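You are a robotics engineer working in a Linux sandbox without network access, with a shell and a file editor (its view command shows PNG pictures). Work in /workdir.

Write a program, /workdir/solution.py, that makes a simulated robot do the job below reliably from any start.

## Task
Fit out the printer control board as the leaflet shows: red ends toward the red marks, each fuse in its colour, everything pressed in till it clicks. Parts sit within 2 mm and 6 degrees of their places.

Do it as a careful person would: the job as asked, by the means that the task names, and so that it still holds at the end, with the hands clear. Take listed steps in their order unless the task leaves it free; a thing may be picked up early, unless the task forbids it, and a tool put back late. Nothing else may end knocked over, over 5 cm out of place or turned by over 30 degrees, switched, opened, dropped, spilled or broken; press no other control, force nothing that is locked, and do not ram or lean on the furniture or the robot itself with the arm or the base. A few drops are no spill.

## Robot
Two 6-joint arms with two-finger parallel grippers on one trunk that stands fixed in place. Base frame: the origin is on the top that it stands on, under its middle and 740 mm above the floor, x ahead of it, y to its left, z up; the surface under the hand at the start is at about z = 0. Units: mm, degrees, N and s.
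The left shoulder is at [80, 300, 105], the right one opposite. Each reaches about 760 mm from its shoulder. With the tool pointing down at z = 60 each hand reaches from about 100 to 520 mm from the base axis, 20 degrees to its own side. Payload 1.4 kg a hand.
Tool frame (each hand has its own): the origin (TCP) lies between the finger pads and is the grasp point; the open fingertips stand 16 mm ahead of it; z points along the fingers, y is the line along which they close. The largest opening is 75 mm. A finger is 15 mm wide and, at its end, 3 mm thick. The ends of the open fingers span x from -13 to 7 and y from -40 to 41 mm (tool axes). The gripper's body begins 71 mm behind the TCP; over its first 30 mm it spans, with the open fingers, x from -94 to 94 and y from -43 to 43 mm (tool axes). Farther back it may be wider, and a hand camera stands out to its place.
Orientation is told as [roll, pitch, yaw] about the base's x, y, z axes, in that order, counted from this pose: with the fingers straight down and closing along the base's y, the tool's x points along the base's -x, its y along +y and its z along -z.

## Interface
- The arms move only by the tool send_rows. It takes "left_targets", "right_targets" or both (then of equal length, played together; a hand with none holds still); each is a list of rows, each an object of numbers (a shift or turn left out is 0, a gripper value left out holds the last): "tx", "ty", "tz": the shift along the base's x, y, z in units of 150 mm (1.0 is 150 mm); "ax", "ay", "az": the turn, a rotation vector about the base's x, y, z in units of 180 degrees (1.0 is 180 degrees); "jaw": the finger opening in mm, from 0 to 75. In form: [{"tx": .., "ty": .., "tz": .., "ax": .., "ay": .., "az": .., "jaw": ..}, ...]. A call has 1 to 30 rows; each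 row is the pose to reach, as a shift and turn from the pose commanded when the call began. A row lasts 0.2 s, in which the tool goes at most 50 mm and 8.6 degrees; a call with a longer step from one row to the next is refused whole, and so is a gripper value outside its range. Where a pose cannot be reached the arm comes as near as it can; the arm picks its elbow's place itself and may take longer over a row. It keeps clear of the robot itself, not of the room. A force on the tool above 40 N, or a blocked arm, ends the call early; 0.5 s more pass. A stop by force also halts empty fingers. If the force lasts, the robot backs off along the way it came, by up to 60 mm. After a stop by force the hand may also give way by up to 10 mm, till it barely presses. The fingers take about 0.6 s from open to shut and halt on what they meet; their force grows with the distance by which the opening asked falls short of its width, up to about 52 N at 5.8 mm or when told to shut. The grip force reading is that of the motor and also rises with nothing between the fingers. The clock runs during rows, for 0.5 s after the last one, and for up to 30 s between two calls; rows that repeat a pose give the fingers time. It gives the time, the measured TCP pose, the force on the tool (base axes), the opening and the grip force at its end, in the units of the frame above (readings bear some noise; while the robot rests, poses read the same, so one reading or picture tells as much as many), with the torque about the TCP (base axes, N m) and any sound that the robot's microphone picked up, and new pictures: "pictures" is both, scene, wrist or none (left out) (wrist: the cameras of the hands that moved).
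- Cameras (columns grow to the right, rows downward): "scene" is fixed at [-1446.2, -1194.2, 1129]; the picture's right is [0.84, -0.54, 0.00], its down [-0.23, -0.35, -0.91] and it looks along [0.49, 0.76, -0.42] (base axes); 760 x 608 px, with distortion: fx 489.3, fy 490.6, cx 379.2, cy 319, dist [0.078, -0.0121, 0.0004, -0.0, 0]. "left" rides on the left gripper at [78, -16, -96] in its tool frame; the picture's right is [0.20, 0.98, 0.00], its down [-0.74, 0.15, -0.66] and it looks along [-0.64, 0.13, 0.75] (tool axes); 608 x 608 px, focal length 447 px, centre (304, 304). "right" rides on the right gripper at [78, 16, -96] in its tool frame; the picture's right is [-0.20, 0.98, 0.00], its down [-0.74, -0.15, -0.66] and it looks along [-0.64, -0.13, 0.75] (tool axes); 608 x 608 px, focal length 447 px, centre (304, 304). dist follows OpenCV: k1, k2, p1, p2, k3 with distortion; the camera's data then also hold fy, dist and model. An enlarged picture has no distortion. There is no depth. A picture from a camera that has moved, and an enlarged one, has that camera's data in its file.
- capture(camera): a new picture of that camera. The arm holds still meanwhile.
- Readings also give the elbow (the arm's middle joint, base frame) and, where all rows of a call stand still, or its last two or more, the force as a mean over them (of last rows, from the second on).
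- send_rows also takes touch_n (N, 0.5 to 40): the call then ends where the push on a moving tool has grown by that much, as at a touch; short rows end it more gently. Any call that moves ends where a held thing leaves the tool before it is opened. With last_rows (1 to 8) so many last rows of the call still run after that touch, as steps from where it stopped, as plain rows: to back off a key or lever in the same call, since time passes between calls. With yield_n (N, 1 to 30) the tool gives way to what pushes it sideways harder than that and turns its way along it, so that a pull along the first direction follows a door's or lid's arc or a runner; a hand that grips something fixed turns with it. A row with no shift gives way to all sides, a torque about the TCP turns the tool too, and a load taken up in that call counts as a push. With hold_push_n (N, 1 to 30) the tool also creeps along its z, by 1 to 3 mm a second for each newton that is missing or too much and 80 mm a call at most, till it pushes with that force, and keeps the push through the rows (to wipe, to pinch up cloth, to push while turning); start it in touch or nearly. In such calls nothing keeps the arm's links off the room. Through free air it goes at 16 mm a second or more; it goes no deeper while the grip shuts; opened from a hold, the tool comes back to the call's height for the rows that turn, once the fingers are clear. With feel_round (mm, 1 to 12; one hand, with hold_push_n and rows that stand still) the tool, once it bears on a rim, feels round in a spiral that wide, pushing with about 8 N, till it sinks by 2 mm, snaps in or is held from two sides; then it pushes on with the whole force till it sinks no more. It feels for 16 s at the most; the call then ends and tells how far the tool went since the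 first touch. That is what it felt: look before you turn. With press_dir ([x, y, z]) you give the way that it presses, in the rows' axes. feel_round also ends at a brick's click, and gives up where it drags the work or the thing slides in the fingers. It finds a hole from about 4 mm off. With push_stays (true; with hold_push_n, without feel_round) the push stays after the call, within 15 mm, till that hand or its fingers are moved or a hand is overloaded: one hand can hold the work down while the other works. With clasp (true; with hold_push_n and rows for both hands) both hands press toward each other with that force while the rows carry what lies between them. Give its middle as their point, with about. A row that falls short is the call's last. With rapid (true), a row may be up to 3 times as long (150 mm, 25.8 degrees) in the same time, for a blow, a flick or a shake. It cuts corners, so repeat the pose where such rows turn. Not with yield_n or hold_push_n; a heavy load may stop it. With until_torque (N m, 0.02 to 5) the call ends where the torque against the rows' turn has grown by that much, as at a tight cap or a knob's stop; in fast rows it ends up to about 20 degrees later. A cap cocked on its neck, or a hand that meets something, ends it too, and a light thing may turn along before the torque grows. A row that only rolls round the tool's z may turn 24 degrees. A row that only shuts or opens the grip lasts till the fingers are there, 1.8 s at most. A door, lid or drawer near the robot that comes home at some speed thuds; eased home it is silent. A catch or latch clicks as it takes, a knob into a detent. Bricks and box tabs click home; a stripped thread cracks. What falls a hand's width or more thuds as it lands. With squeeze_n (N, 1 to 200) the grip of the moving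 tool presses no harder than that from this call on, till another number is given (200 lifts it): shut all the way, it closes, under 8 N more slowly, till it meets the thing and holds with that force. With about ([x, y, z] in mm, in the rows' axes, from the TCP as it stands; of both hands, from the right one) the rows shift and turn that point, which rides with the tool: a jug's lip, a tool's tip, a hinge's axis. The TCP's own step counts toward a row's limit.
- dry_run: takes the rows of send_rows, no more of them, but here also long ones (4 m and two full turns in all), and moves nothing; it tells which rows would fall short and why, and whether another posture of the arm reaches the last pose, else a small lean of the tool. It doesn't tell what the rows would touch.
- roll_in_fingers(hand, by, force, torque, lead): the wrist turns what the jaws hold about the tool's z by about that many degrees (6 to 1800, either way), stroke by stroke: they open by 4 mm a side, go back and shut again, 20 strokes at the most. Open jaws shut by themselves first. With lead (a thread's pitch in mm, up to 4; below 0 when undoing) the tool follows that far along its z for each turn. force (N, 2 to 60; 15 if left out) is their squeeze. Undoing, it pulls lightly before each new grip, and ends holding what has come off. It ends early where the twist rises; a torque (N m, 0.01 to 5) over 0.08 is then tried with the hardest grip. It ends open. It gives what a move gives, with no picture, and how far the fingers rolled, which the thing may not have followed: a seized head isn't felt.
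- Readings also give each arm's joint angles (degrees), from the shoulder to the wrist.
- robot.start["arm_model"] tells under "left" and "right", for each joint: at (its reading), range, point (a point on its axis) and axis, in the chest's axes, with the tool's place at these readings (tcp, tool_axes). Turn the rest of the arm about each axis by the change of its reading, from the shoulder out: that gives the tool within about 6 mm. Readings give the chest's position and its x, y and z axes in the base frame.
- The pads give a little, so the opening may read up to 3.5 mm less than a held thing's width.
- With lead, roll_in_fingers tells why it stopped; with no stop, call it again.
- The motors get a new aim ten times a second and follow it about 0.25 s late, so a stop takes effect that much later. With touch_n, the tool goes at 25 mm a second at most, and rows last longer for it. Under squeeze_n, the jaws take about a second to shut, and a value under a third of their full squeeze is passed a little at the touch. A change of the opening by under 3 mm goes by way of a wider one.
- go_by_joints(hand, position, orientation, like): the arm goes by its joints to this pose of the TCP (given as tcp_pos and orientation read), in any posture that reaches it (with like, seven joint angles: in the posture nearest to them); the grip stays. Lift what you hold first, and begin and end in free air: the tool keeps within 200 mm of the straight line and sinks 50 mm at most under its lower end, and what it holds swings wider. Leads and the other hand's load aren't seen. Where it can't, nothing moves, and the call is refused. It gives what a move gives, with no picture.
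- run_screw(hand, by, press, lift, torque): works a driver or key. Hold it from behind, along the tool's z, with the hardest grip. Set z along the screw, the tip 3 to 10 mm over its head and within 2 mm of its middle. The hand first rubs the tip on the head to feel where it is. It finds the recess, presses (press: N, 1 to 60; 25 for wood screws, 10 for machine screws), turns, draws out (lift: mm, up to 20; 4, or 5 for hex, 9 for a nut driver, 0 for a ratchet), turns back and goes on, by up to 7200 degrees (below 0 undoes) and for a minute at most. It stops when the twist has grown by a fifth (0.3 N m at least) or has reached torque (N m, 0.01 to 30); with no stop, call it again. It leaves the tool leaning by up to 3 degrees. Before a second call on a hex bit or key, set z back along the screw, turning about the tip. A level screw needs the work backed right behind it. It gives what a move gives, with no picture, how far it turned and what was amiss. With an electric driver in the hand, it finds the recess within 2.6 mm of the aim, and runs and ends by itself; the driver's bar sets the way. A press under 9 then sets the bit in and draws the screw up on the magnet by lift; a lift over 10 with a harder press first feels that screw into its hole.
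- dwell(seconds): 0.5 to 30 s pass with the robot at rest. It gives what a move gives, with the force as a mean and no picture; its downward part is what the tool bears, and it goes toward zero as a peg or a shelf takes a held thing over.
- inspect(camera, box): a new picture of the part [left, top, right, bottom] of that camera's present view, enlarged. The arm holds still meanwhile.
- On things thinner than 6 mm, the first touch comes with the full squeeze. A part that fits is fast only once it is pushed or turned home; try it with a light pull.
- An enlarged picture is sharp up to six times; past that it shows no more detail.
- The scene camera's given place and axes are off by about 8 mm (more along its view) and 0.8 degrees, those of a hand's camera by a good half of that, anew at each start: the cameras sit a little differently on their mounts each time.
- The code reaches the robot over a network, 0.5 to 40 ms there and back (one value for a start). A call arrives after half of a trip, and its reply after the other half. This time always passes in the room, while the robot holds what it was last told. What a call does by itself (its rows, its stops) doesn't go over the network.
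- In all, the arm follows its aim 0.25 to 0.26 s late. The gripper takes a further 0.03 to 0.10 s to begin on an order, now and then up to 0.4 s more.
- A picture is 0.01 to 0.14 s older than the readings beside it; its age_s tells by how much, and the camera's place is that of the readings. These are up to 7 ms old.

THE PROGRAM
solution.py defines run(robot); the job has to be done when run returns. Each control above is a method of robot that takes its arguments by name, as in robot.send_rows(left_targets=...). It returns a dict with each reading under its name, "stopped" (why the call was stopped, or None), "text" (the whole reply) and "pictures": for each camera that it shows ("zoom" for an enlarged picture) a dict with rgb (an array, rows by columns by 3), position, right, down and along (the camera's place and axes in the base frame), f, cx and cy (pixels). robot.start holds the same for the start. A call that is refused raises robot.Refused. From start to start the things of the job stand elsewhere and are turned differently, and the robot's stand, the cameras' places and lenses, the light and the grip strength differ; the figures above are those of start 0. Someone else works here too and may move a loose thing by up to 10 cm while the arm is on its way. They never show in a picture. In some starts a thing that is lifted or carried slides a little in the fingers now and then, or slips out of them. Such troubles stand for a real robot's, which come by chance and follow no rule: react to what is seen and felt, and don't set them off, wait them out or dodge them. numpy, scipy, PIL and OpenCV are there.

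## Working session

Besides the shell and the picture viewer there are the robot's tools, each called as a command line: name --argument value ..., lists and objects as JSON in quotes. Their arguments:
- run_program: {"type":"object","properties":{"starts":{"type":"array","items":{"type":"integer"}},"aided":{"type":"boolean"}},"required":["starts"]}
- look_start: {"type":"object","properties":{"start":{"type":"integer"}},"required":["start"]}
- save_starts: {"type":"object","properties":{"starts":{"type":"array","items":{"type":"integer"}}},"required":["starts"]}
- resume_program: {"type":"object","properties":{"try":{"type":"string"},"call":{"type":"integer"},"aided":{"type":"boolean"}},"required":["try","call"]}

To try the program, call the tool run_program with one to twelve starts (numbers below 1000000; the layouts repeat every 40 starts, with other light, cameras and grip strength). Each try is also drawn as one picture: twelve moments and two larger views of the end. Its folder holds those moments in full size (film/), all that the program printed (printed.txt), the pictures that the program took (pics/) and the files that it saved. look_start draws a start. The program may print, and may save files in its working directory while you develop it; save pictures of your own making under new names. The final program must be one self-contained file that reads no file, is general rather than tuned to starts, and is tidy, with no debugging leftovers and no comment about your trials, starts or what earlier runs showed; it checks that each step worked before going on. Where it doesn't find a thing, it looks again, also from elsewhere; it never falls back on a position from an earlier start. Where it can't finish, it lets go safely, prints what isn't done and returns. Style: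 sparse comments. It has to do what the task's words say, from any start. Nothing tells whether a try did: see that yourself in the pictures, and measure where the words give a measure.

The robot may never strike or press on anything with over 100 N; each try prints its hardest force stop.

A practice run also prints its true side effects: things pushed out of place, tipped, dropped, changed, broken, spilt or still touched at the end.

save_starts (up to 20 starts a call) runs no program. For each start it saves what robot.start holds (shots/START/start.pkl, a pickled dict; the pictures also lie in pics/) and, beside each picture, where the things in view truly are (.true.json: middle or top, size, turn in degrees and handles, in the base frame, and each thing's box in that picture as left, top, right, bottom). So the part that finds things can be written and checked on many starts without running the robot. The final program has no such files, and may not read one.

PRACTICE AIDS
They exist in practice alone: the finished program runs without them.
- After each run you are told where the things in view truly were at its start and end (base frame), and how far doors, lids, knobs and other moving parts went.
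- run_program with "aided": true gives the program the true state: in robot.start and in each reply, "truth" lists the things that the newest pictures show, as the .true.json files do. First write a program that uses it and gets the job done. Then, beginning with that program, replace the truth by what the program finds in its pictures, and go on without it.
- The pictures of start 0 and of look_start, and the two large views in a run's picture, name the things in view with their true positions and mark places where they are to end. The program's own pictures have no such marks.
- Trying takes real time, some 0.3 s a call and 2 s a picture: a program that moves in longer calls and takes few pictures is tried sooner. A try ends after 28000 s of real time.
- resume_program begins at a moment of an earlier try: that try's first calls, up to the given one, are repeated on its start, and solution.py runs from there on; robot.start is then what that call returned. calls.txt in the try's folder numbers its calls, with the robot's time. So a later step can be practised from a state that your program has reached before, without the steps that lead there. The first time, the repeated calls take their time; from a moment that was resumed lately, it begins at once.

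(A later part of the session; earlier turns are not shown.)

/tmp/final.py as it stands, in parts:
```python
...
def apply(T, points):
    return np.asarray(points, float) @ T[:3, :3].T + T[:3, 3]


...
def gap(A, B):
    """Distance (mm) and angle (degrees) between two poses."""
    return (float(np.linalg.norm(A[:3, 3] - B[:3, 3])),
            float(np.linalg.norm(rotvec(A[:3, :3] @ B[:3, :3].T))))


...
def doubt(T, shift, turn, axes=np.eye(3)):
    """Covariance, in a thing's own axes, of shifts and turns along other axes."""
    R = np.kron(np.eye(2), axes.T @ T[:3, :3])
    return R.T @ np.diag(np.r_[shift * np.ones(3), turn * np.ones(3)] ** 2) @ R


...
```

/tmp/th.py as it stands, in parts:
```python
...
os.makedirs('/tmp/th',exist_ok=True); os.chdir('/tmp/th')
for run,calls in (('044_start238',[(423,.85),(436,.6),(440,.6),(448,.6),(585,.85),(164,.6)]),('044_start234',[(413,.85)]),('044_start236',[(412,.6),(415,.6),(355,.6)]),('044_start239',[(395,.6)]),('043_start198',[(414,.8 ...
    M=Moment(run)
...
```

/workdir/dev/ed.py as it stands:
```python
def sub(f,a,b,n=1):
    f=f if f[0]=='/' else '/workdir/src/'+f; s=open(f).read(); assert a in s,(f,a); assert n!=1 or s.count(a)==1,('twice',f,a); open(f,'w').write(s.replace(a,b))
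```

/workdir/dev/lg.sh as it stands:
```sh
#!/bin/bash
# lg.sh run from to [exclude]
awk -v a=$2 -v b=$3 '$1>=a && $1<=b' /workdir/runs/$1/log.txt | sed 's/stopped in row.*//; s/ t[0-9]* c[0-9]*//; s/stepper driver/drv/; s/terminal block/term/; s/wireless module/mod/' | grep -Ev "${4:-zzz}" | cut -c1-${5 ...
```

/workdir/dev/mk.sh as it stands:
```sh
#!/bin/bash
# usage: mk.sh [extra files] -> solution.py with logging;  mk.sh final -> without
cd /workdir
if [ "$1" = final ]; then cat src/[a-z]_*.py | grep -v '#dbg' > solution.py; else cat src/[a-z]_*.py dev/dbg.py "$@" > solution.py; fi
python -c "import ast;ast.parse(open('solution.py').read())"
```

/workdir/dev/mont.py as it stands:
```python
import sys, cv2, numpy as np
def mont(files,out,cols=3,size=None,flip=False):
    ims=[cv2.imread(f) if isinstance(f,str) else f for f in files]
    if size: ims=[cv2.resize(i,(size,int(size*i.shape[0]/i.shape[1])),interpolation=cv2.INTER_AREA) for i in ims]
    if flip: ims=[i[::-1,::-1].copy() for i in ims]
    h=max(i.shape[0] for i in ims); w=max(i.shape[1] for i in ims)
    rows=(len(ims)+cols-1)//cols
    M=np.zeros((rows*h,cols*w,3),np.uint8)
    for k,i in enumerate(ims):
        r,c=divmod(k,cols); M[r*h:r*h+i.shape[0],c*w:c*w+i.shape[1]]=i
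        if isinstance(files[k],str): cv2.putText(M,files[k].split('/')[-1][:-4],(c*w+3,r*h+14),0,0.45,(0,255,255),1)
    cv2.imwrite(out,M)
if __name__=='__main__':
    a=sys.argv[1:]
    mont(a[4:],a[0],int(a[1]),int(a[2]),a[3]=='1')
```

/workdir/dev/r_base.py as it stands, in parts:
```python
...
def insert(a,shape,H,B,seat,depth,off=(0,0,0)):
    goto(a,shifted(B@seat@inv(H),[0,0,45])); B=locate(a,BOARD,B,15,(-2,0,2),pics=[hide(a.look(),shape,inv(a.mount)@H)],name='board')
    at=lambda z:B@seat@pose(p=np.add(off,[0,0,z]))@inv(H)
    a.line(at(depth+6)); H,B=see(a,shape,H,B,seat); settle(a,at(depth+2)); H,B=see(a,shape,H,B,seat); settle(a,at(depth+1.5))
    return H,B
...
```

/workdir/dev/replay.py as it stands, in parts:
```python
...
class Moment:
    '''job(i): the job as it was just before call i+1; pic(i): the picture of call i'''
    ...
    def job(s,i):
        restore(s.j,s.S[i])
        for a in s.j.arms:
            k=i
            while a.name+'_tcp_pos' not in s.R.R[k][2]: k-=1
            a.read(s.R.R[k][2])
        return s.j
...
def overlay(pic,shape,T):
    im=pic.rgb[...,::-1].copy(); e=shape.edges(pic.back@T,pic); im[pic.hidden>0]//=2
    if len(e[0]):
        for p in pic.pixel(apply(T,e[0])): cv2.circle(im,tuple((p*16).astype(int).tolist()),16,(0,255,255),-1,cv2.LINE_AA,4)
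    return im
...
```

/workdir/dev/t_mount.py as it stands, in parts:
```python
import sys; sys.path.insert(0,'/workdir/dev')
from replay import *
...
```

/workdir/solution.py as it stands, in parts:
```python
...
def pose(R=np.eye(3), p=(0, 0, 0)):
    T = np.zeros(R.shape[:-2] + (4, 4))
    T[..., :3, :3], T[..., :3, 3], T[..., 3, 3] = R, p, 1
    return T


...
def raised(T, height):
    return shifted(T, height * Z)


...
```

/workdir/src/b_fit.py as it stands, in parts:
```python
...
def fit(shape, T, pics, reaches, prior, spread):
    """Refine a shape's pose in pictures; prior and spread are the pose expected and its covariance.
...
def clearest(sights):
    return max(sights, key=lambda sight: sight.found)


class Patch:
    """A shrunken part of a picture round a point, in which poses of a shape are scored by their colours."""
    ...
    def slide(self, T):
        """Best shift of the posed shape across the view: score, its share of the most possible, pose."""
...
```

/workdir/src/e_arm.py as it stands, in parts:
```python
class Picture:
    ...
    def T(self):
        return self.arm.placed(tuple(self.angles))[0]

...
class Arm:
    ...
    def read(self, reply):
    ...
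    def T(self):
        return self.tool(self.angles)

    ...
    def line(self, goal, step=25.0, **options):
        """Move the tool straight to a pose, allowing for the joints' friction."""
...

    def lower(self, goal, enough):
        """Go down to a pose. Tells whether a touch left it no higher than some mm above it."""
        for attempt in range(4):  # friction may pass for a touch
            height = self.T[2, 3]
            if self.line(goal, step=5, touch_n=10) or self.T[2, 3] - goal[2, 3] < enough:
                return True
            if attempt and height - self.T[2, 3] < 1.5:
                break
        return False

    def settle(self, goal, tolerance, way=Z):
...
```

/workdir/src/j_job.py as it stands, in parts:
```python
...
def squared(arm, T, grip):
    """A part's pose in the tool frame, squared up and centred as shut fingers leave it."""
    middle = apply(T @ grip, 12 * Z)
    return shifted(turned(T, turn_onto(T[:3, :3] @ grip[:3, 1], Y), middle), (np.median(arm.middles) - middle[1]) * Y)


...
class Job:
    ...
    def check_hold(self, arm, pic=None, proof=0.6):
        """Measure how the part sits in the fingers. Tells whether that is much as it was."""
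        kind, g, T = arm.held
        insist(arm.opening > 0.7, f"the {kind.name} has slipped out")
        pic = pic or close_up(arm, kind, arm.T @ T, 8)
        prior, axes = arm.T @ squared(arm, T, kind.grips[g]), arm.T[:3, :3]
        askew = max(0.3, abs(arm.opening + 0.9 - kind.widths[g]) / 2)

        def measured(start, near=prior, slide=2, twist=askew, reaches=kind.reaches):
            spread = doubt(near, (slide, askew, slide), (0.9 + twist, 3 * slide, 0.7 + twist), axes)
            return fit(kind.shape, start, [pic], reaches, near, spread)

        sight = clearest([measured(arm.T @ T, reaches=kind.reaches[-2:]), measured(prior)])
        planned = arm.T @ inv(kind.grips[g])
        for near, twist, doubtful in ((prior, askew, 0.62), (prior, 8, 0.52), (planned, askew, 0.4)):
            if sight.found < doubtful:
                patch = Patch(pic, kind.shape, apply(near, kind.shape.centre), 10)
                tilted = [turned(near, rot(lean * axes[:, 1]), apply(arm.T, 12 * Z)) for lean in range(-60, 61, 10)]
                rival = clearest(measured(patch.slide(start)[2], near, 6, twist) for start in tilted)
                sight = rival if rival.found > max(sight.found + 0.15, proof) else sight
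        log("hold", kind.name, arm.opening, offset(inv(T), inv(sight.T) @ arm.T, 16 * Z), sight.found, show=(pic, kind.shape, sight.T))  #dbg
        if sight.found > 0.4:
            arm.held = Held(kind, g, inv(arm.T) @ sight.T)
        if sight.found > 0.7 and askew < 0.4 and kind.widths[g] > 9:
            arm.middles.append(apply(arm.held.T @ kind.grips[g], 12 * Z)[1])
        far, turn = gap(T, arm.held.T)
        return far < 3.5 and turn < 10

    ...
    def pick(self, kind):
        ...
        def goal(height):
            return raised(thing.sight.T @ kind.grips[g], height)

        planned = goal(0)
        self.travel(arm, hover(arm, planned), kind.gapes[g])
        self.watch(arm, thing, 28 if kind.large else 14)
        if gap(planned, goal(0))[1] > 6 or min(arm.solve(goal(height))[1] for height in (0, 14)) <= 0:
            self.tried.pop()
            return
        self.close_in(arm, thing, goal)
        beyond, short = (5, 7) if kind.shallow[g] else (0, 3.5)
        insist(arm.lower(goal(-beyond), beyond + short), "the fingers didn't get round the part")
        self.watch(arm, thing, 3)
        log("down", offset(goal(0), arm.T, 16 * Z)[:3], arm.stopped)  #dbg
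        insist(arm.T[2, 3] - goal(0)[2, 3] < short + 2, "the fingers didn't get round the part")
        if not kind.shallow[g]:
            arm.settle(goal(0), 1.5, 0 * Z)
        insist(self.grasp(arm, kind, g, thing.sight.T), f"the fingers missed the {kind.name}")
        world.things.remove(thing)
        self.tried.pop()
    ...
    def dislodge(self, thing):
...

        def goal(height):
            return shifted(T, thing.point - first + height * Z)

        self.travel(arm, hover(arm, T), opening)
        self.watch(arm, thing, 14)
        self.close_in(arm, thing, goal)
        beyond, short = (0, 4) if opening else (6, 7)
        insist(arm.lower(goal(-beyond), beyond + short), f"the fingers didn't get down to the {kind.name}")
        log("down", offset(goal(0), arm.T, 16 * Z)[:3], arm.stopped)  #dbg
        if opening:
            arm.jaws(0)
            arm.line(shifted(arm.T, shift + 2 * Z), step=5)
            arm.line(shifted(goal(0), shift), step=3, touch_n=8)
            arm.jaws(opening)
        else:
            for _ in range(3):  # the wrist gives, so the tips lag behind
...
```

View /tmp/m.png

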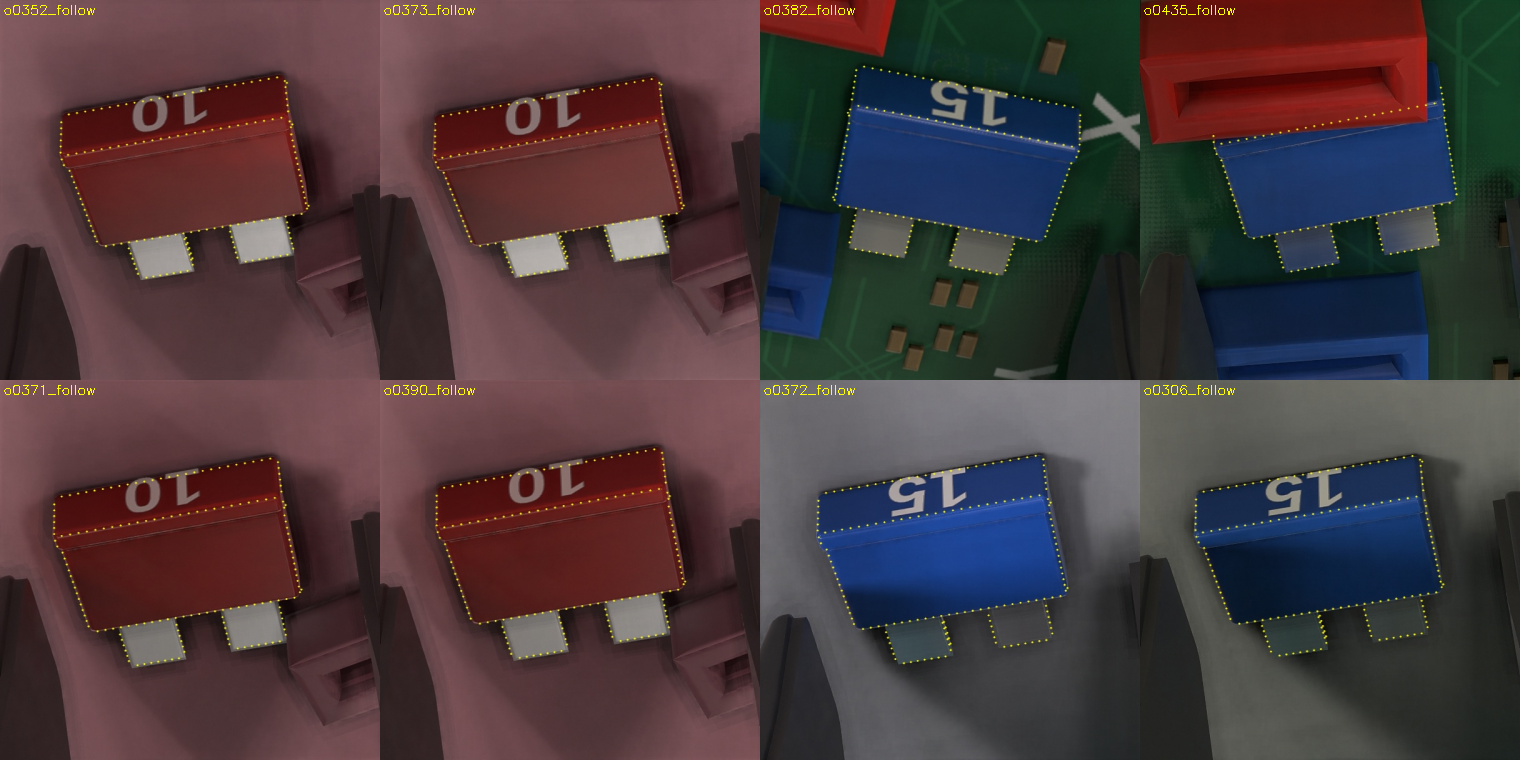

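```bash
cd /workdir; python3 - <<'E'
import sys; sys.path.insert(0,'/workdir/dev')
from ed import sub
sub('e_arm.py','''    def lower(self, goal, enough):
        """Go down to a pose. Tells whether a touch left it no higher than some mm above it."""
        for attempt in range(4):  # friction may pass for a touch
            height = self.T[2, 3]
            if self.line(goal, step=5, touch_n=10) or self.T[2, 3] - goal[2, 3] < enough:
                return True
            if attempt and height - self.T[2, 3] < 1.5:
                break
        return False
''','''    def lower(self, goal, beyond, short):
        """Go down to a pose, or up to some mm beyond it. Tells whether it ended less than some mm short."""
        for attempt in range(4):  # friction may pass for a touch
            height = self.T[2, 3]
            if self.line(raised(goal, -beyond), step=5, touch_n=10) or self.T[2, 3] - goal[2, 3] < 2:
                return True
            if attempt and height - self.T[2, 3] < 1.5:
                break
        return self.T[2, 3] - goal[2, 3] < short
''')
sub('j_job.py','''arm.lower(goal(-beyond), beyond + short), "the''','''arm.lower(goal(0), beyond, short), "the''')
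sub('j_job.py','''arm.lower(goal(-beyond), beyond + short), f"the''','''arm.lower(goal(0), beyond, short), f"the''')
E
grep -n -A3 "^def raised" src/*.py; dev/mk.sh; python3 -c "import ast;ast.parse(open('solution.py').read())"; cat dev/sm.sh; N=14 W=150 dev/sm.sh '044_start2[13]*' | head -120
```

```text
src/i_plan.py:11:def raised(T, height):
src/i_plan.py-12-    return shifted(T, height * Z)
src/i_plan.py-13-
src/i_plan.py-14-
#!/bin/bash
# summary of the odd events in a run
for r in "$@"; do for d in /workdir/runs/$r; do echo "== $(basename $d) $(tail -1 $d/log.txt | cut -d' ' -f1-3)"; sed 's/ t[0-9]* c[0-9]*//; s/stepper driver/drv/; s/terminal block/term/; s/wireless module/mod/; s/stopped in row [0-9]* (\(.\)[a-z]* hand): /\1:/; s/the force on the tool//; s/(the readings.*//; s/changed by as.*//; s/(None None)//' $d/log.txt | grep -E 'SETBACK|DRAG|dragged| ! |way ' | grep -v 'heard: snap' | cut -c1-${W:-120} | head -${N:-22}; done; done
== 044_start212 503 t759 c112
276 DRAG blue fuse [ 422.5 -283.4 2.7] right [ 0. 0. -1.] 0.00 [ 18.4 -15.4 0. ]
288 dragged [ 15.7 -15.3 1.6] 0.00 [-4.4 2.3 4.4]
== 044_start214 621 t857 c134
203 way 2 1.40
383 DRAG blue fuse [ 214.8 -133.1 2.6] left [ 0. 0. -1.] 0.00 [ 4.2 23.6 0. ]
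395 dragged [ 4.2 24.1 2.6] 0.10 [ 1.9 -4.4 3.5]
== 044_start231 504 t682 c113
241 way 2 2.21
== 044_start234 580 t846 c124
220 DRAG drv [594. 349.1 11.2] left [ 0.5 -0.5 -0.7] 34.10 [-8.7 49.2 0. ]
232 dragged [-9.7 49.2 -1.3] 34.60 [3.1 1.3 0.6]
279 DRAG blue fuse [462.2 31.6 2.2] left [-0. -0.2 -1. ] 0.00 [-24. 0. 0.]
288 dragged [-22.5 -1.2 2. ] 0.10 [ 4.9 -3.3 2.4]
365 SETBACK the red fuse is no longer as it was 
== 044_start236 587 t786 c122
377 DRAG red fuse [ 223.8 -379.4 8.6] right [-0.2 0. -1. ] 0.00 [22.6 8.2 0. ]
388 dragged [19.7 8.7 3.2] 0.00 [-3.7 -1.3 4.4]
== 044_start238 724 t1082 c150
186 ! () l:it sank and bears again, or is held from two sides; the commanded pose is now the measured one
196 SETBACK the board is no longer where it was 
374 SETBACK the fingers missed the blue fuse 
429 SETBACK the seat is out of reach with this grip 
443 SETBACK the other hand didn't get the blue fuse 
455 SETBACK the other hand didn't get the blue fuse 
476 SETBACK the other hand didn't get the blue fuse 
488 SETBACK the other hand didn't get the blue fuse 
502 SETBACK the other hand didn't get the blue fuse 
523 SETBACK the other hand didn't get the blue fuse 
585 SETBACK the seat is out of reach with this grip 
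== 044_start239 582 t852 c115
```

```bash
cd /workdir; dev/lg.sh 044_start238 152 222 'way' 170; cd runs/044_start238; python3 ../../dev/mont.py /tmp/m.png 4 380 0 $(ls o01[6-9]*_hold.jpg o019*_board.jpg | head -12)
```

```text
152 follow drv [-0.3 0.9 -3.5 -0.5 0.6 0.3] 0.95 0.72 0.95
154 follow drv [ 0.9 0. -0.9 -0. 0. -0.1] 0.94 0.72 0.94
157 follow drv [-0.4 0.1 -0.1 0. 0.1 0. ] 0.93 0.70 0.93
157 down [0.6 0.3 1. ] None
158 grasp drv 14.10 18.40 [ 2.3 2.9 -3. -0.3 0.7 0.1]
161 hold drv 13.40 [-2.8 1.7 -0.2 7.9 0. -1.4] 0.97
161 STEP seat left 0.76 [ 0. 22. 42.1]
164 hold drv 13.10 [-2.6 1. 5.4 -5.7 27.6 -3.1] 0.91
165 hold drv 13.10 [ 0.1 -0.1 -0.1 -0.2 -0.2 0.1] 0.84
165 STEP seat left 4.12 [66. 22. 42.1]
167 hold drv 13.00 [ 0. 0. -0.1 -0.2 -1. -0.1] 0.79
168 board [-0.1 3.1 0.8 0.2 0.4 -0.2] 0.93
171 hold drv 13.00 [-0.1 0. 0.2 0.2 1.7 0.2] 0.93
171 board [ 0.7 0.6 -0.4 0.2 -0. 0.2] 0.95
174 aim [-0. 0.4 0.3 -0.1 0.1 -0.1]
175 pushed  [3.2 1. 4.8] [-1.4 0.3 0.1]
178 hold drv 13.00 [ 0.1 0. -0.1 -0.1 -0.1 0.1] 0.93
178 board [-0.3 -0.2 0.6 0.2 -0.1 0.1] 0.91
179 aim [ 0. 0.1 -0.3 -0.1 0.3 0.1]
180 pushed  [3.5 1. 5.3] [-1.6 0.8 0.4]
183 hold drv 13.00 [ 0.1 0. -0.1 -0.1 -0. 0. ] 0.93
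183 board [ 0.3 -0.1 -0. -0. 0. -0.1] 0.91
184 aim [ 0.2 0.4 -0.7 -0.1 0.1 -0.1]
185 pushed  [3.3 0.9 6. ] [-0.7 -0.2 -0.2]
186 ! () 
186 felt  [ 0.9 -1. 4. ] [-2.4 -3.7 5.5]
189 hold drv 13.20 [ 0. 0. -0.1 -0.4 0.2 -0. ] 0.92
189 board [-0. 0.4 -0. 0.3 -0.1 0.2] 0.89
191 aim [-0.3 -0.5 0.1 0.3 -0.3 -0. ]
192 pushed  [1.2 1. 7.4] [-0.1 1.2 -1. ]
193 felt  [-3.6 2.4 -0.1] [-0.3 -1.4 13. ]
196 hold drv 13.10 [-0.1 0.1 -0. -0.3 -0. 0.4] 0.84
196 board [-0.4 -0.8 -0.4 0.1 0.4 0.8] 0.39
196 SETBACK the board is no longer where it was (None None)
202 board [-4.6 2. -0.4 0.2 0.3 2.2] 0.91
203 hold drv 13.10 [-0.2 0. 0.2 0.1 -0.4 0.1] 0.91
203 STEP put left 4.00 [280.1 -40.1 0. ]
206 hold drv 13.10 [ 0.1 0. -0.3 -0.1 -1.1 0.1] 0.78
208 put 8.47 
211 PICK drv [416.1 205.3 11.1] left 3 10.30 0.06 [-0.1 -0.2 -1. ]
213 follow drv [ 1.8 3.2 -2.8 -0. -0.4 0.2] 0.96 0.66 0.96
215 follow drv [-1.2 0.6 -0.8 0.3 0.2 -0.2] 0.96 0.56 0.96
220 follow drv [ 0.3 -0.9 -0. 0.1 0.1 0. ] 0.96 0.50 0.96
220 down [ 1.7 -0.9 -0.3] None
222 grasp drv 9.50 10.30 [-0.5 -0.4 1. 0.1 -0.1 0.1]
```

View /tmp/m.png

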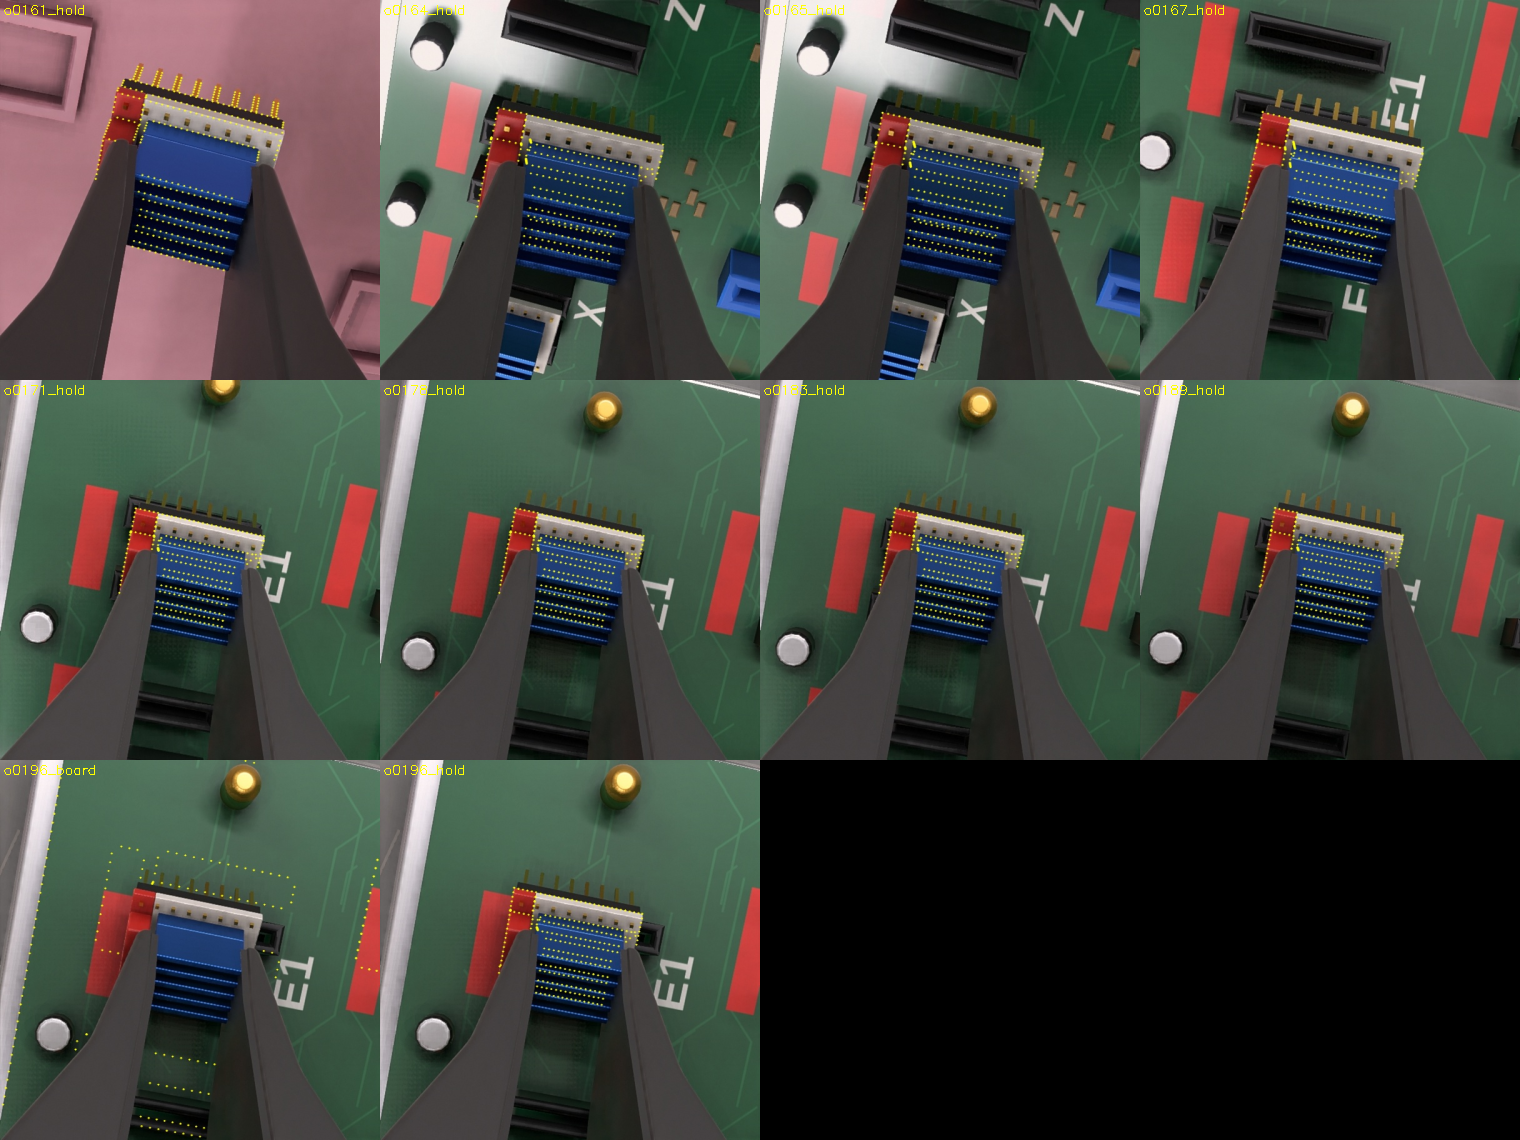

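```bash
cd /workdir; sed -n 95,239p src/b_fit.py; cat src/c_parts.py | head -40
```

```text
    h, s, v = cv2.split(cv2.cvtColor(rgb / 255, cv2.COLOR_RGB2HSV))
    lit = ramp(v * s, 0.04, 0.10)

    def hue(mid, width, pale, rich):
        off = np.abs(h - mid)
        return ramp(np.minimum(off, 360 - off), width + 8, width) * ramp(s, pale, rich) * lit

    maps = {NONE: 0 * h, RED: hue(2, 7, 0.35, 0.50), BLUE: hue(223, 14, 0.25, 0.42), GREEN: hue(136, 24, 0.16, 0.30),
            TEAL: hue(188, 14, 0.18, 0.32), GOLD: hue(36, 14, 0.45, 0.60)}
    maps[PINK] = hue(343, 12, 0.10, 0.17) * (1 - maps[RED])
    plain = 1 - np.max(list(maps.values()), 0)
    maps[DARK], maps[PALE] = ramp(v, 0.42, 0.28) * plain, ramp(v, 0.25, 0.40) * plain
    return np.array([(255 * maps[c]).astype(np.uint8) for c in sorted(maps)])


def sample(image, uv):
    uv = uv.astype(np.float32)
    return cv2.remap(image, uv[..., 0], uv[..., 1], cv2.INTER_LINEAR, borderMode=cv2.BORDER_REPLICATE)


def match_edges(edges, T, pic, reach, fine):
    """Search across each edge for its place in the picture: by colour, or finely by contrast too."""
    if not fine:
        edges = [a[edges[3] != edges[4]] for a in edges]
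    points, along, out, c_in, c_out = edges
    if len(points) < 8:
        return None
    uv = pic.project(apply(T, points))
    along = unit(pic.project(apply(T, points + 0.1 * along)) - uv)
    normal = along[:, ::-1] * [1, -1]
    normal *= np.sign(((pic.project(apply(T, points + 0.1 * out)) - uv) * normal).sum(1))[:, None]
    n, w = 8, 3
    pitch = max(reach / n, 0.4 if fine else 0.6)
    line = uv[:, None] + (np.arange(-n - w, n + w + 1) * pitch)[:, None] * normal[:, None]
    line = line.clip(0, pic.size - 1)
    stack = pic.maps.reshape(-1, pic.size)
    p_in, p_out = (sample(stack, line + c[:, None, None] * [0, pic.size]) / 255 for c in (c_in, c_out))
    p_out = np.where((c_out == NONE)[:, None], 1 - p_in, p_out)

    def sides(a):
        c = np.cumsum(np.concatenate([a[:, :1] * 0, a], 1), 1)
        return (c[:, w:-w - 1] - c[:, :-2 * w - 1]) / w, (c[:, 2 * w + 1:] - c[:, w + 1:-w]) / w

    before, after = sides(p_in - p_out)
    curve = score = (before - after) / 2
    if fine:
        rgb = sum(sample(pic.smooth, line + k * along[:, None]) for k in (-1.5, 0, 1.5)) / 3
        k, end = max(1, int(round(0.8 / pitch))), line.shape[1] - w
        curve = np.linalg.norm(rgb[:, w + k:end + k] - rgb[:, w - k:end - k], axis=2)
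        likely = np.where((c_in == c_out)[:, None], 0.5 * np.minimum(*sides(p_in)), ramp(score, -0.05, 0.25))
        metal = (c_in == PALE) & (c_out == NONE)
        likely[metal] = np.maximum(likely[metal], 0.5)
        peak = np.zeros(curve.shape, bool)
        peak[:, 1:-1] = (curve[:, 1:-1] >= curve[:, :-2]) & (curve[:, 1:-1] > curve[:, 2:])
        score = peak * likely * curve / (curve + 25) * (curve > 6)
    rows = np.arange(len(points))
    best = (score * (1 - 0.5 * (np.arange(-n, n + 1) / n) ** 2))[:, 1:-1].argmax(1) + 1
    a, b, c = (curve[rows, best + k] for k in (-1, 0, 1))
    offset = (best - n + np.clip(0.5 * (c - a) / np.maximum(2 * b - a - c, 1e-6), -0.5, 0.5)) * pitch
    weight = score[rows, best]
    return points, normal, uv + offset[:, None] * normal, weight * (weight > (0.08 if fine else 0.2)), c_in != c_out


def offset(T, other, centre):
    """Shift of the centre and turn that lead from T to other, in T's axes."""
    d = inv(T) @ other
    return np.r_[apply(d, centre) - centre, rotvec(d[:3, :3])]


def fit(shape, T, pics, reaches, prior, spread):
    """Refine a shape's pose in pictures; prior and spread are the pose expected and its covariance.

    Edges are sought within each of the reaches (mm), the last two times finely."""
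    found, known = 0.0, np.linalg.inv(spread)
    info = known
    for step, reach in enumerate(reaches):
        left = len(reaches) - step
        if step == 0 or left in (2, 4):
            edges = [shape.edges(pic.back @ T, pic) for pic in pics]
        matches = []
        for pic, seen in zip(pics, edges):
            local = pic.back @ T
            pixels = max(reach * pic.f / max(apply(local, shape.centre)[2], 60.0), 2.5)
            match = match_edges(seen, local, pic, pixels, left <= 2)
            if match:
                matches.append((pic, pic.back, pixels, *match))
        if not matches:
            return Sight(T, spread, 0.0)
        for cut in (0.8, 0.5, 0.35, 0.3):
            info, pull, hits, total = known.copy(), known @ offset(T, prior, shape.centre), 0, 5
            for pic, back, pixels, points, normal, target, weight, strong in matches:
                local = back @ T
                p = apply(local, points)
                r = ((target - pic.project(p)) * normal).sum(1)
                g = np.c_[normal, -(normal * p[:, :2]).sum(1) / p[:, 2]] * (pic.f / p[:, 2:]) @ local[:3, :3]
                J = np.c_[g, np.radians(np.cross(points - shape.centre, g))]
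                w = weight / (1 + (r / (cut * pixels)) ** 2) ** 2 / (0.5 + (0.3 * pixels) ** 2) * 0.25
                info += J.T @ (J * w[:, None])
                pull += J.T @ (w * r)
                hits += ((weight > 0) & (np.abs(r) < 0.45 * pixels) & strong).sum()
                total += strong.sum()
            found, x = hits / total, np.linalg.solve(info, pull)
            T = T @ shifted(turned(np.eye(4), rot(x[3:]), shape.centre), x[:3])
    return Sight(T, np.linalg.inv(info), found)


def clearest(sights):
    return max(sights, key=lambda sight: sight.found)


class Patch:
    """A shrunken part of a picture round a point, in which poses of a shape are scored by their colours."""
    GAIN = {RED: 2.0, BLUE: 1.5, GREEN: 1.0, TEAL: 1.0, DARK: 0.7, PALE: 0.15, GOLD: 0.5}

    def __init__(self, pic, shape, point, slack):
        self.pic, self.shape, self.back, self.T = pic, shape, pic.back, pic.T
        p = apply(self.back, point)
        self.middle = pic.project(p)
        self.side = 56 if shape.radius < 50 else 130
        reach = shape.radius * (1.1 if shape.radius < 50 else 1.35)
        self.scale = self.side / (2 * reach * pic.f / max(p[2], 60))
        self.pitch = 2 * reach / self.side
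        self.slack = int(np.ceil(slack / self.pitch))
        size = self.side + 2 * self.slack
        M = np.c_[np.eye(2) * self.scale, (size - 1) / 2 - self.middle * self.scale]

        def shrink(a):
            blur = 2 * int(0.5 / self.scale) + 1
            return cv2.warpAffine(cv2.blur(a, (blur, blur)), M, (size, size)).astype(np.float32) / 255

        self.seen = shrink(255 * (pic.hidden == 0).astype(np.uint8))
        self.gain = {c: (shrink(pic.maps[c]) * (self.GAIN[c] + 0.8) - 0.8) * self.seen
                     for c in set(shape.colour) & set(self.GAIN)}

    def slide(self, T):
        """Best shift of the posed shape across the view: score, its share of the most possible, pose."""
        pic, side = self.pic, self.side
        image = self.shape.draw(self.back @ T, lambda p: (pic.project(p) - self.middle) * self.scale + (side - 1) / 2,
                                side)
        masks = {c: (image == c).astype(np.float32) for c in self.gain}
        total = sum(cv2.matchTemplate(self.gain[c], masks[c], cv2.TM_CCORR) for c in masks)
        v, u = np.unravel_index(total.argmax(), total.shape)
        most = sum(self.GAIN[c] * (self.seen[v:v + side, u:u + side] * masks[c]).sum() for c in masks)
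        R = turn_onto(pic.ray(self.middle), pic.ray(self.middle + (np.array([u, v]) - self.slack) / self.scale))
        return total[v, u] * self.pitch ** 2, total[v, u] / (most + 1.0), self.T @ pose(R) @ self.back @ T


# ---------------------------------------------------------------- the board and its parts
# A part's origin lies under the middle of its pins, its red end toward +y. The board's lies on the table.

PCB = 39.6
LEAN = np.radians(63)  # of the leaflet
SIDES = (-1, 1)


def pins(x, z0=0.0, height=6.0):
    return [box(GOLD, (0.6, 0.6, height), z0, s * x, (k - 3.5) * 2.54) for s in SIDES for k in range(8)]


def driver_boxes():
    return ([box(PALE, (15.3, 17.0, 1.6), 8.4, y=-1.65), box(RED, (15.5, 3.5, 1.8), 8.3, y=8.6, bevel=0.1),
             box(RED, (9.0, 3.6, 5.4), 10.0, y=8.6, bevel=0.4), box(BLUE, (10.3, 14.0, 3.2), 10.0, y=-1.0, bevel=0.1)]
            + [box(BLUE, (0.95, 14.0, 8.8), 13.2, k * 2.34, -1.0, 0.15) for k in range(-2, 3)]
            + [box(DARK, (2.4, 20.2, 2.4), 6.0, s * 6.35) for s in SIDES] + pins(6.35))


def fuse_boxes(colour):
    return ([box(colour, (5.0, 19.1, 2.0), 17.0, bevel=0.4), box(colour, (3.9, 18.9, 10.5), 6.5, bevel=0.5)]
            + [box(PALE, (0.8, 5.15, 6.5), 0.0, y=s * 4.65) for s in SIDES])


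def terminal_boxes():
    return ([box(GREEN, (20.3, 13.0, 15.0), 8.0, bevel=0.6), box(GREEN, (19.7, 7.6, 8.0), 0.0, bevel=0.3)]
            + [box(DARK, (3.2, 0.1, 4.0), 12.0, (k - 1.5) * 5.08, s * 6.52) for k in range(4) for s in SIDES]
            + [box(PALE, (3.1, 3.1, 0.1), 23.0, (k - 1.5) * 5.08) for k in range(4)])


def module_boxes():
    return ([box(DARK, (22.4, 23.4, 1.6), 8.4, y=-1.7), box(RED, (22.6, 3.5, 1.8), 8.3, y=11.75),
             box(DARK, (13.2, 18.0, 3.9), 10.0, y=-2.0, bevel=0.3),  # the can's sides mirror the dark board
             box(PALE, (13.2, 18.0, 0.7), 13.9, y=-2.0, bevel=0.3)]
            + [box(DARK, (2.5, 20.3, 2.4), 6.0, s * 9.0) for s in SIDES] + pins(9.0))


def bridge_boxes():
```

```bash
cd /workdir; cat > /tmp/th2.py <<'E'
import sys; sys.path.insert(0,'/workdir/dev')
from replay import *
os.makedirs('/tmp/th',exist_ok=True); os.chdir('/tmp/th')
ims=[]
for run,calls in (('044_start238',[164,423,429,585,592,436]),('044_start234',[413]),('043_start198',[414,425]),('041_start130',[184]),('040_start92',[156]),('042_start150',[332]),('042_start140',[308,334]),('044_start236',[355]),('042_start152',[333]),('043_start162',[725]),('042_start142',[491]),('040_start95',[453,316])):
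    M=Moment(run)
    for c in calls:
      try:
        pic=M.pic(c); arm=pic.arm; new=M.job(c).arms[arm.name=='right'].held.T; j=M.job(c-1); kind,g,T=arm.held
        prior, axes = arm.T @ squared(arm, T, kind.grips[g]), arm.T[:3, :3]
        askew = max(0.3, abs(arm.opening + 0.9 - kind.widths[g]) / 2)
        def measured(start, near=prior, slide=2, twist=askew, reaches=kind.reaches):
            spread = doubt(near, (slide, askew, slide), (0.9 + twist, 3 * slide, 0.7 + twist), axes)
            return fit(kind.shape, start, [pic], reaches, near, spread)
        a=clearest([measured(arm.T @ T, reaches=kind.reaches[-2:]), measured(prior)])
        b=measured(arm.T@new,reaches=kind.reaches[-2:])
        patch = Patch(pic, kind.shape, apply(prior, kind.shape.centre), 10)
        def col(T):
            p=Patch(pic, kind.shape, apply(T, kind.shape.centre), 0.1); s=p.slide(T); return round(s[0]),round(s[1],2)
        print(run,c,kind.name,'local %.2f'%a.found,col(a.T),'taken %.2f'%b.found,col(b.T),np.round(gap(a.T,b.T),1))
        if c==164: cv2.imwrite('/tmp/m.png',np.hstack([overlay(pic,kind.shape,a.T),overlay(pic,kind.shape,b.T)]))
      except Exception as e: print(run,c,repr(e))
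E
OMP_NUM_THREADS=1 python3 /tmp/th2.py
```

```text
044_start238 164 stepper driver local 0.62 (320, np.float32(0.78)) taken 0.75 (286, np.float32(0.86)) [ 4.6 24.1]
044_start238 423 blue fuse local 0.50 (65, np.float32(0.61)) taken 0.39 (133, np.float32(0.87)) [5.2 5. ]
044_start238 429 blue fuse local 0.36 (150, np.float32(0.87)) taken 0.54 (184, np.float32(0.88)) [7.  0.6]
044_start238 585 red fuse local 0.37 (62, np.float32(0.46)) taken 0.49 (131, np.float32(0.69)) [4.9 6.4]
044_start238 592 red fuse local 0.11 (25, np.float32(0.14)) taken 0.57 (68, np.float32(0.54)) [5.9 3.2]
044_start238 436 blue fuse local 0.02 (-84, np.float32(-0.42)) taken 0.02 (-84, np.float32(-0.42)) [0. 0.]
044_start234 413 red fuse local 0.41 (17, np.float32(0.15)) taken 0.18 (32, np.float32(0.24)) [1.6 0.1]
043_start198 414 red fuse local 0.47 (60, np.float32(0.42)) taken 0.49 (110, np.float32(0.56)) [4.5 4.7]
043_start198 425 red fuse local 0.15 (44, np.float32(0.22)) taken 0.58 (72, np.float32(0.49)) [5.6 0.6]
041_start130 184 stepper driver local 0.09 (29, np.float32(0.12)) taken 0.63 (127, np.float32(0.45)) [5.5 2.6]
040_start92 156 stepper driver local 0.24 (30, np.float32(0.13)) taken 0.78 (128, np.float32(0.48)) [7.1 2.4]
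042_start150 332 red fuse local 0.29 (77, np.float32(0.57)) taken 0.38 (190, np.float32(0.9)) [ 6.4 10.6]
042_start140 308 blue fuse local 0.31 (38, np.float32(0.54)) taken 0.53 (55, np.float32(0.57)) [2.4 8. ]
042_start140 334 red fuse local 0.27 (403, np.float32(0.8)) taken 0.27 (403, np.float32(0.8)) [0. 0.]
044_start236 355 blue fuse local 0.28 (55, np.float32(0.55)) taken 0.46 (54, np.float32(0.53)) [0.7 2.9]
042_start152 333 red fuse local 0.53 (70, np.float32(0.48)) taken 0.64 (71, np.float32(0.5)) [0.2 1.1]
043_start162 725 fan bridge local 0.88 (5166, np.float32(0.82)) taken 0.87 (5162, np.float32(0.82)) [0. 0.]
042_start142 491 fan bridge local 0.20 (2863, np.float32(0.38)) taken 0.87 (5250, np.float32(0.79)) [11.8  1. ]
040_start95 453 terminal block local 0.26 (152, np.float32(0.47)) taken 0.63 (210, np.float32(0.59)) [6.2 3.5]
040_start95 316 blue fuse local 0.12 (55, np.float32(0.48)) taken 0.67 (73, np.float32(0.53)) [4.3 1.2]
```

View /tmp/m.png

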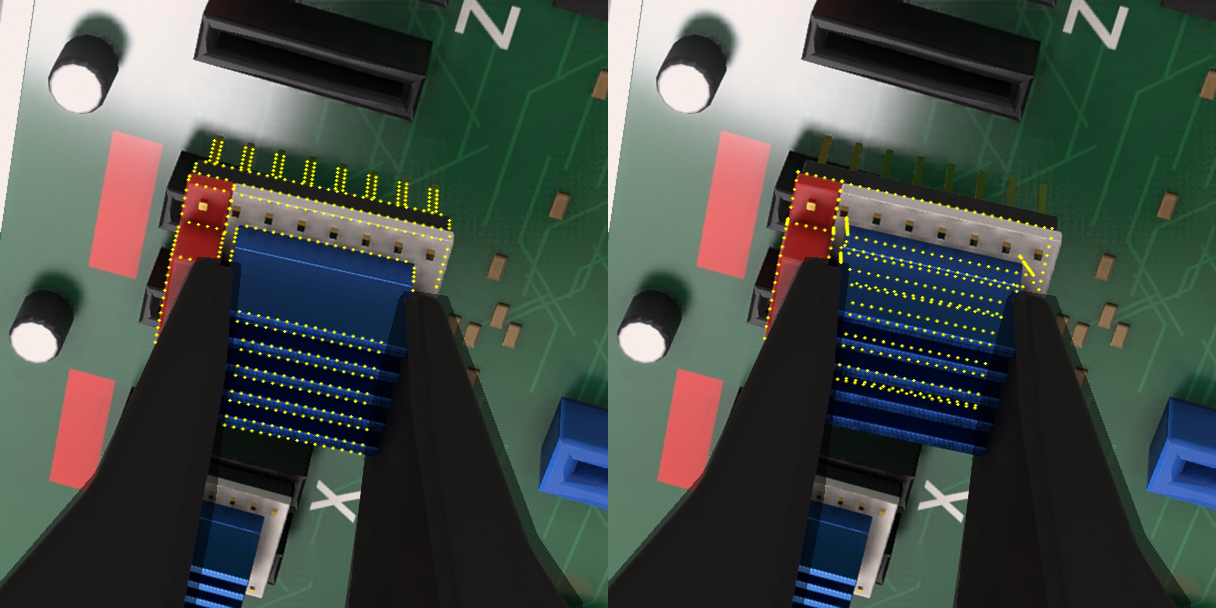

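```bash
cd /workdir; python3 - <<'E'
import sys; sys.path.insert(0,'/workdir/dev')
from ed import sub
sub('j_job.py','''                sight = rival if rival.found > max(sight.found + 0.15, proof) else sight
''','''                colours = patch.slide(rival.T)[0] > 0.95 * patch.slide(sight.T)[0]
                sight = rival if colours and rival.found > max(sight.found + 0.15, proof) else sight
''')
E
sed -i "s/('044_start234',\[(413,.85)\])/('041_start130',[(184,.6)]),('040_start92',[(156,.6),(328,.6)]),('042_start142',[(491,.6)]),('040_start95',[(316,.6),(374,.6),(447,.6),(449,.6),(453,.85)]),('042_start152',[(333,.6)]),('042_start153',[(354,.6)]),('043_start174',[(540,.85)]),('044_start209',[(755,.6),(966,.6)])/" /tmp/th.py; rm /tmp/th/*.jpg;  OMP_NUM_THREADS=1 python3 /tmp/th.py
```

```text
044_start238 423 423 t0 c1 hold blue fuse 4.20 [-0.1 0.1 -0. -0.15 -0.09 0.16] 0.50
044_start238 436 436 t0 c2 hold blue fuse 4.20 [ 17.39 -0.28 6. -0.17 -18.57 0.33] 0.83
044_start238 440 440 t0 c2 hold blue fuse 4.20 [ 16.95 -0.27 6.3 -0.27 -17.91 0.32] 0.83
044_start238 448 448 t0 c3 hold blue fuse 4.20 [ 17.44 -0.27 5.95 -0.22 -18.61 0.32] 0.83
044_start238 585 585 t0 c3 hold red fuse 4.20 [-0.17 0.07 -0.35 -0.06 0.48 0.11] 0.37
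044_start238 164 164 t0 c4 hold stepper driver 13.10 [-0.08 0.22 -0.51 -3.74 0.53 0.15] 0.62
041_start130 184 184 t0 c4 hold stepper driver 9.30 [-1.27 0.56 -9.13 -1.2 5.34 0.65] 0.83
040_start92 156 156 t0 c5 hold stepper driver 9.10 [ 0.27 0.38 -9.87 -0.48 1.28 0.62] 0.84
040_start92 328 328 t0 c6 hold blue fuse 18.40 [-6.52 -0.07 -0.52 0.5 1.96 -0.71] 0.64
042_start142 491 491 t0 c6 hold fan bridge 43.10 [-7.7 -0.02 -9.43 0.41 0.1 -0. ] 0.86
040_start95 316 316 t0 c7 hold blue fuse 4.10 [-4.6 -0.03 -1.44 0.45 -0.81 -0.11] 0.68
040_start95 374 374 t0 c7 hold red fuse 4.20 [-5.2 -0.07 -0.7 0.46 -1.6 -0.17] 0.74
040_start95 447 447 t0 c8 hold terminal block 11.60 [-4.82 -0.06 -3.75 -1.02 1.45 0.02] 0.91
040_start95 449 449 t0 c8 hold terminal block 11.60 [-5.05 -0.09 -3.35 -0.77 1.78 -0.1 ] 0.82
040_start95 453 453 t0 c9 hold terminal block 11.60 [ 1.45 -0.43 -0.55 -1.1 -1.32 -0.14] 0.26
042_start152 333 333 t0 c10 hold red fuse 3.80 [ 4.65 -0.14 -6.8 -0.32 -1.9 -0.16] 0.86
042_start153 354 354 t0 c11 hold red fuse 4.00 [ 2.77 0.12 -6.44 -0.12 5.5 0.25] 0.78
043_start174 540 540 t0 c12 hold wireless module 25.80 [ 0.04 0. -0.1 0.08 -0.47 -0.06] 0.57
044_start209 755 755 t0 c13 hold blue fuse 4.00 [ 8.63 0.38 -14.98 0.82 -1.38 0.32] 0.81
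044_start209 966 966 t0 c13 hold red fuse 4.10 [ 5.34 0.28 -14.87 0.32 0.33 0.33] 0.75
044_start236 412 412 t0 c14 hold red fuse 20.00 [ 2.08 0.33 0.36 -3.2 -0.09 -14.38] 0.91
044_start236 415 415 t0 c14 hold red fuse 19.90 [ 1.88 0.28 0.66 -2.82 -0.06 -12.84] 0.91
044_start236 355 355 t0 c15 hold blue fuse 4.30 [ 4.24 0.12 -5.57 0.11 0.48 0.27] 0.61
044_start239 395 395 t0 c15 hold red fuse 18.90 [ 0.59 0.29 -1.34 -0.21 5.31 6.39] 0.90
043_start198 414 414 t0 c16 hold red fuse 4.40 [-0.03 -0. -0.04 0.01 -0.4 -0.01] 0.47
043_start198 425 425 t0 c16 hold red fuse 4.40 [ 3.04 -0.24 6.31 -0.42 -3.21 -0.41] 0.66
042_start140 334 334 t0 c17 hold red fuse 17.80 [ -1.55 1.06 1.6 -3.51 1.74 -10.98] 0.92
042_start140 337 337 t0 c18 hold red fuse 17.80 [ -1.51 1.01 1.51 -3.32 1.93 -10.59] 0.92
```

```bash
cd /workdir; dev/mk.sh; python3 -c "import ast;ast.parse(open('solution.py').read())"
```

```text
(no output)
```

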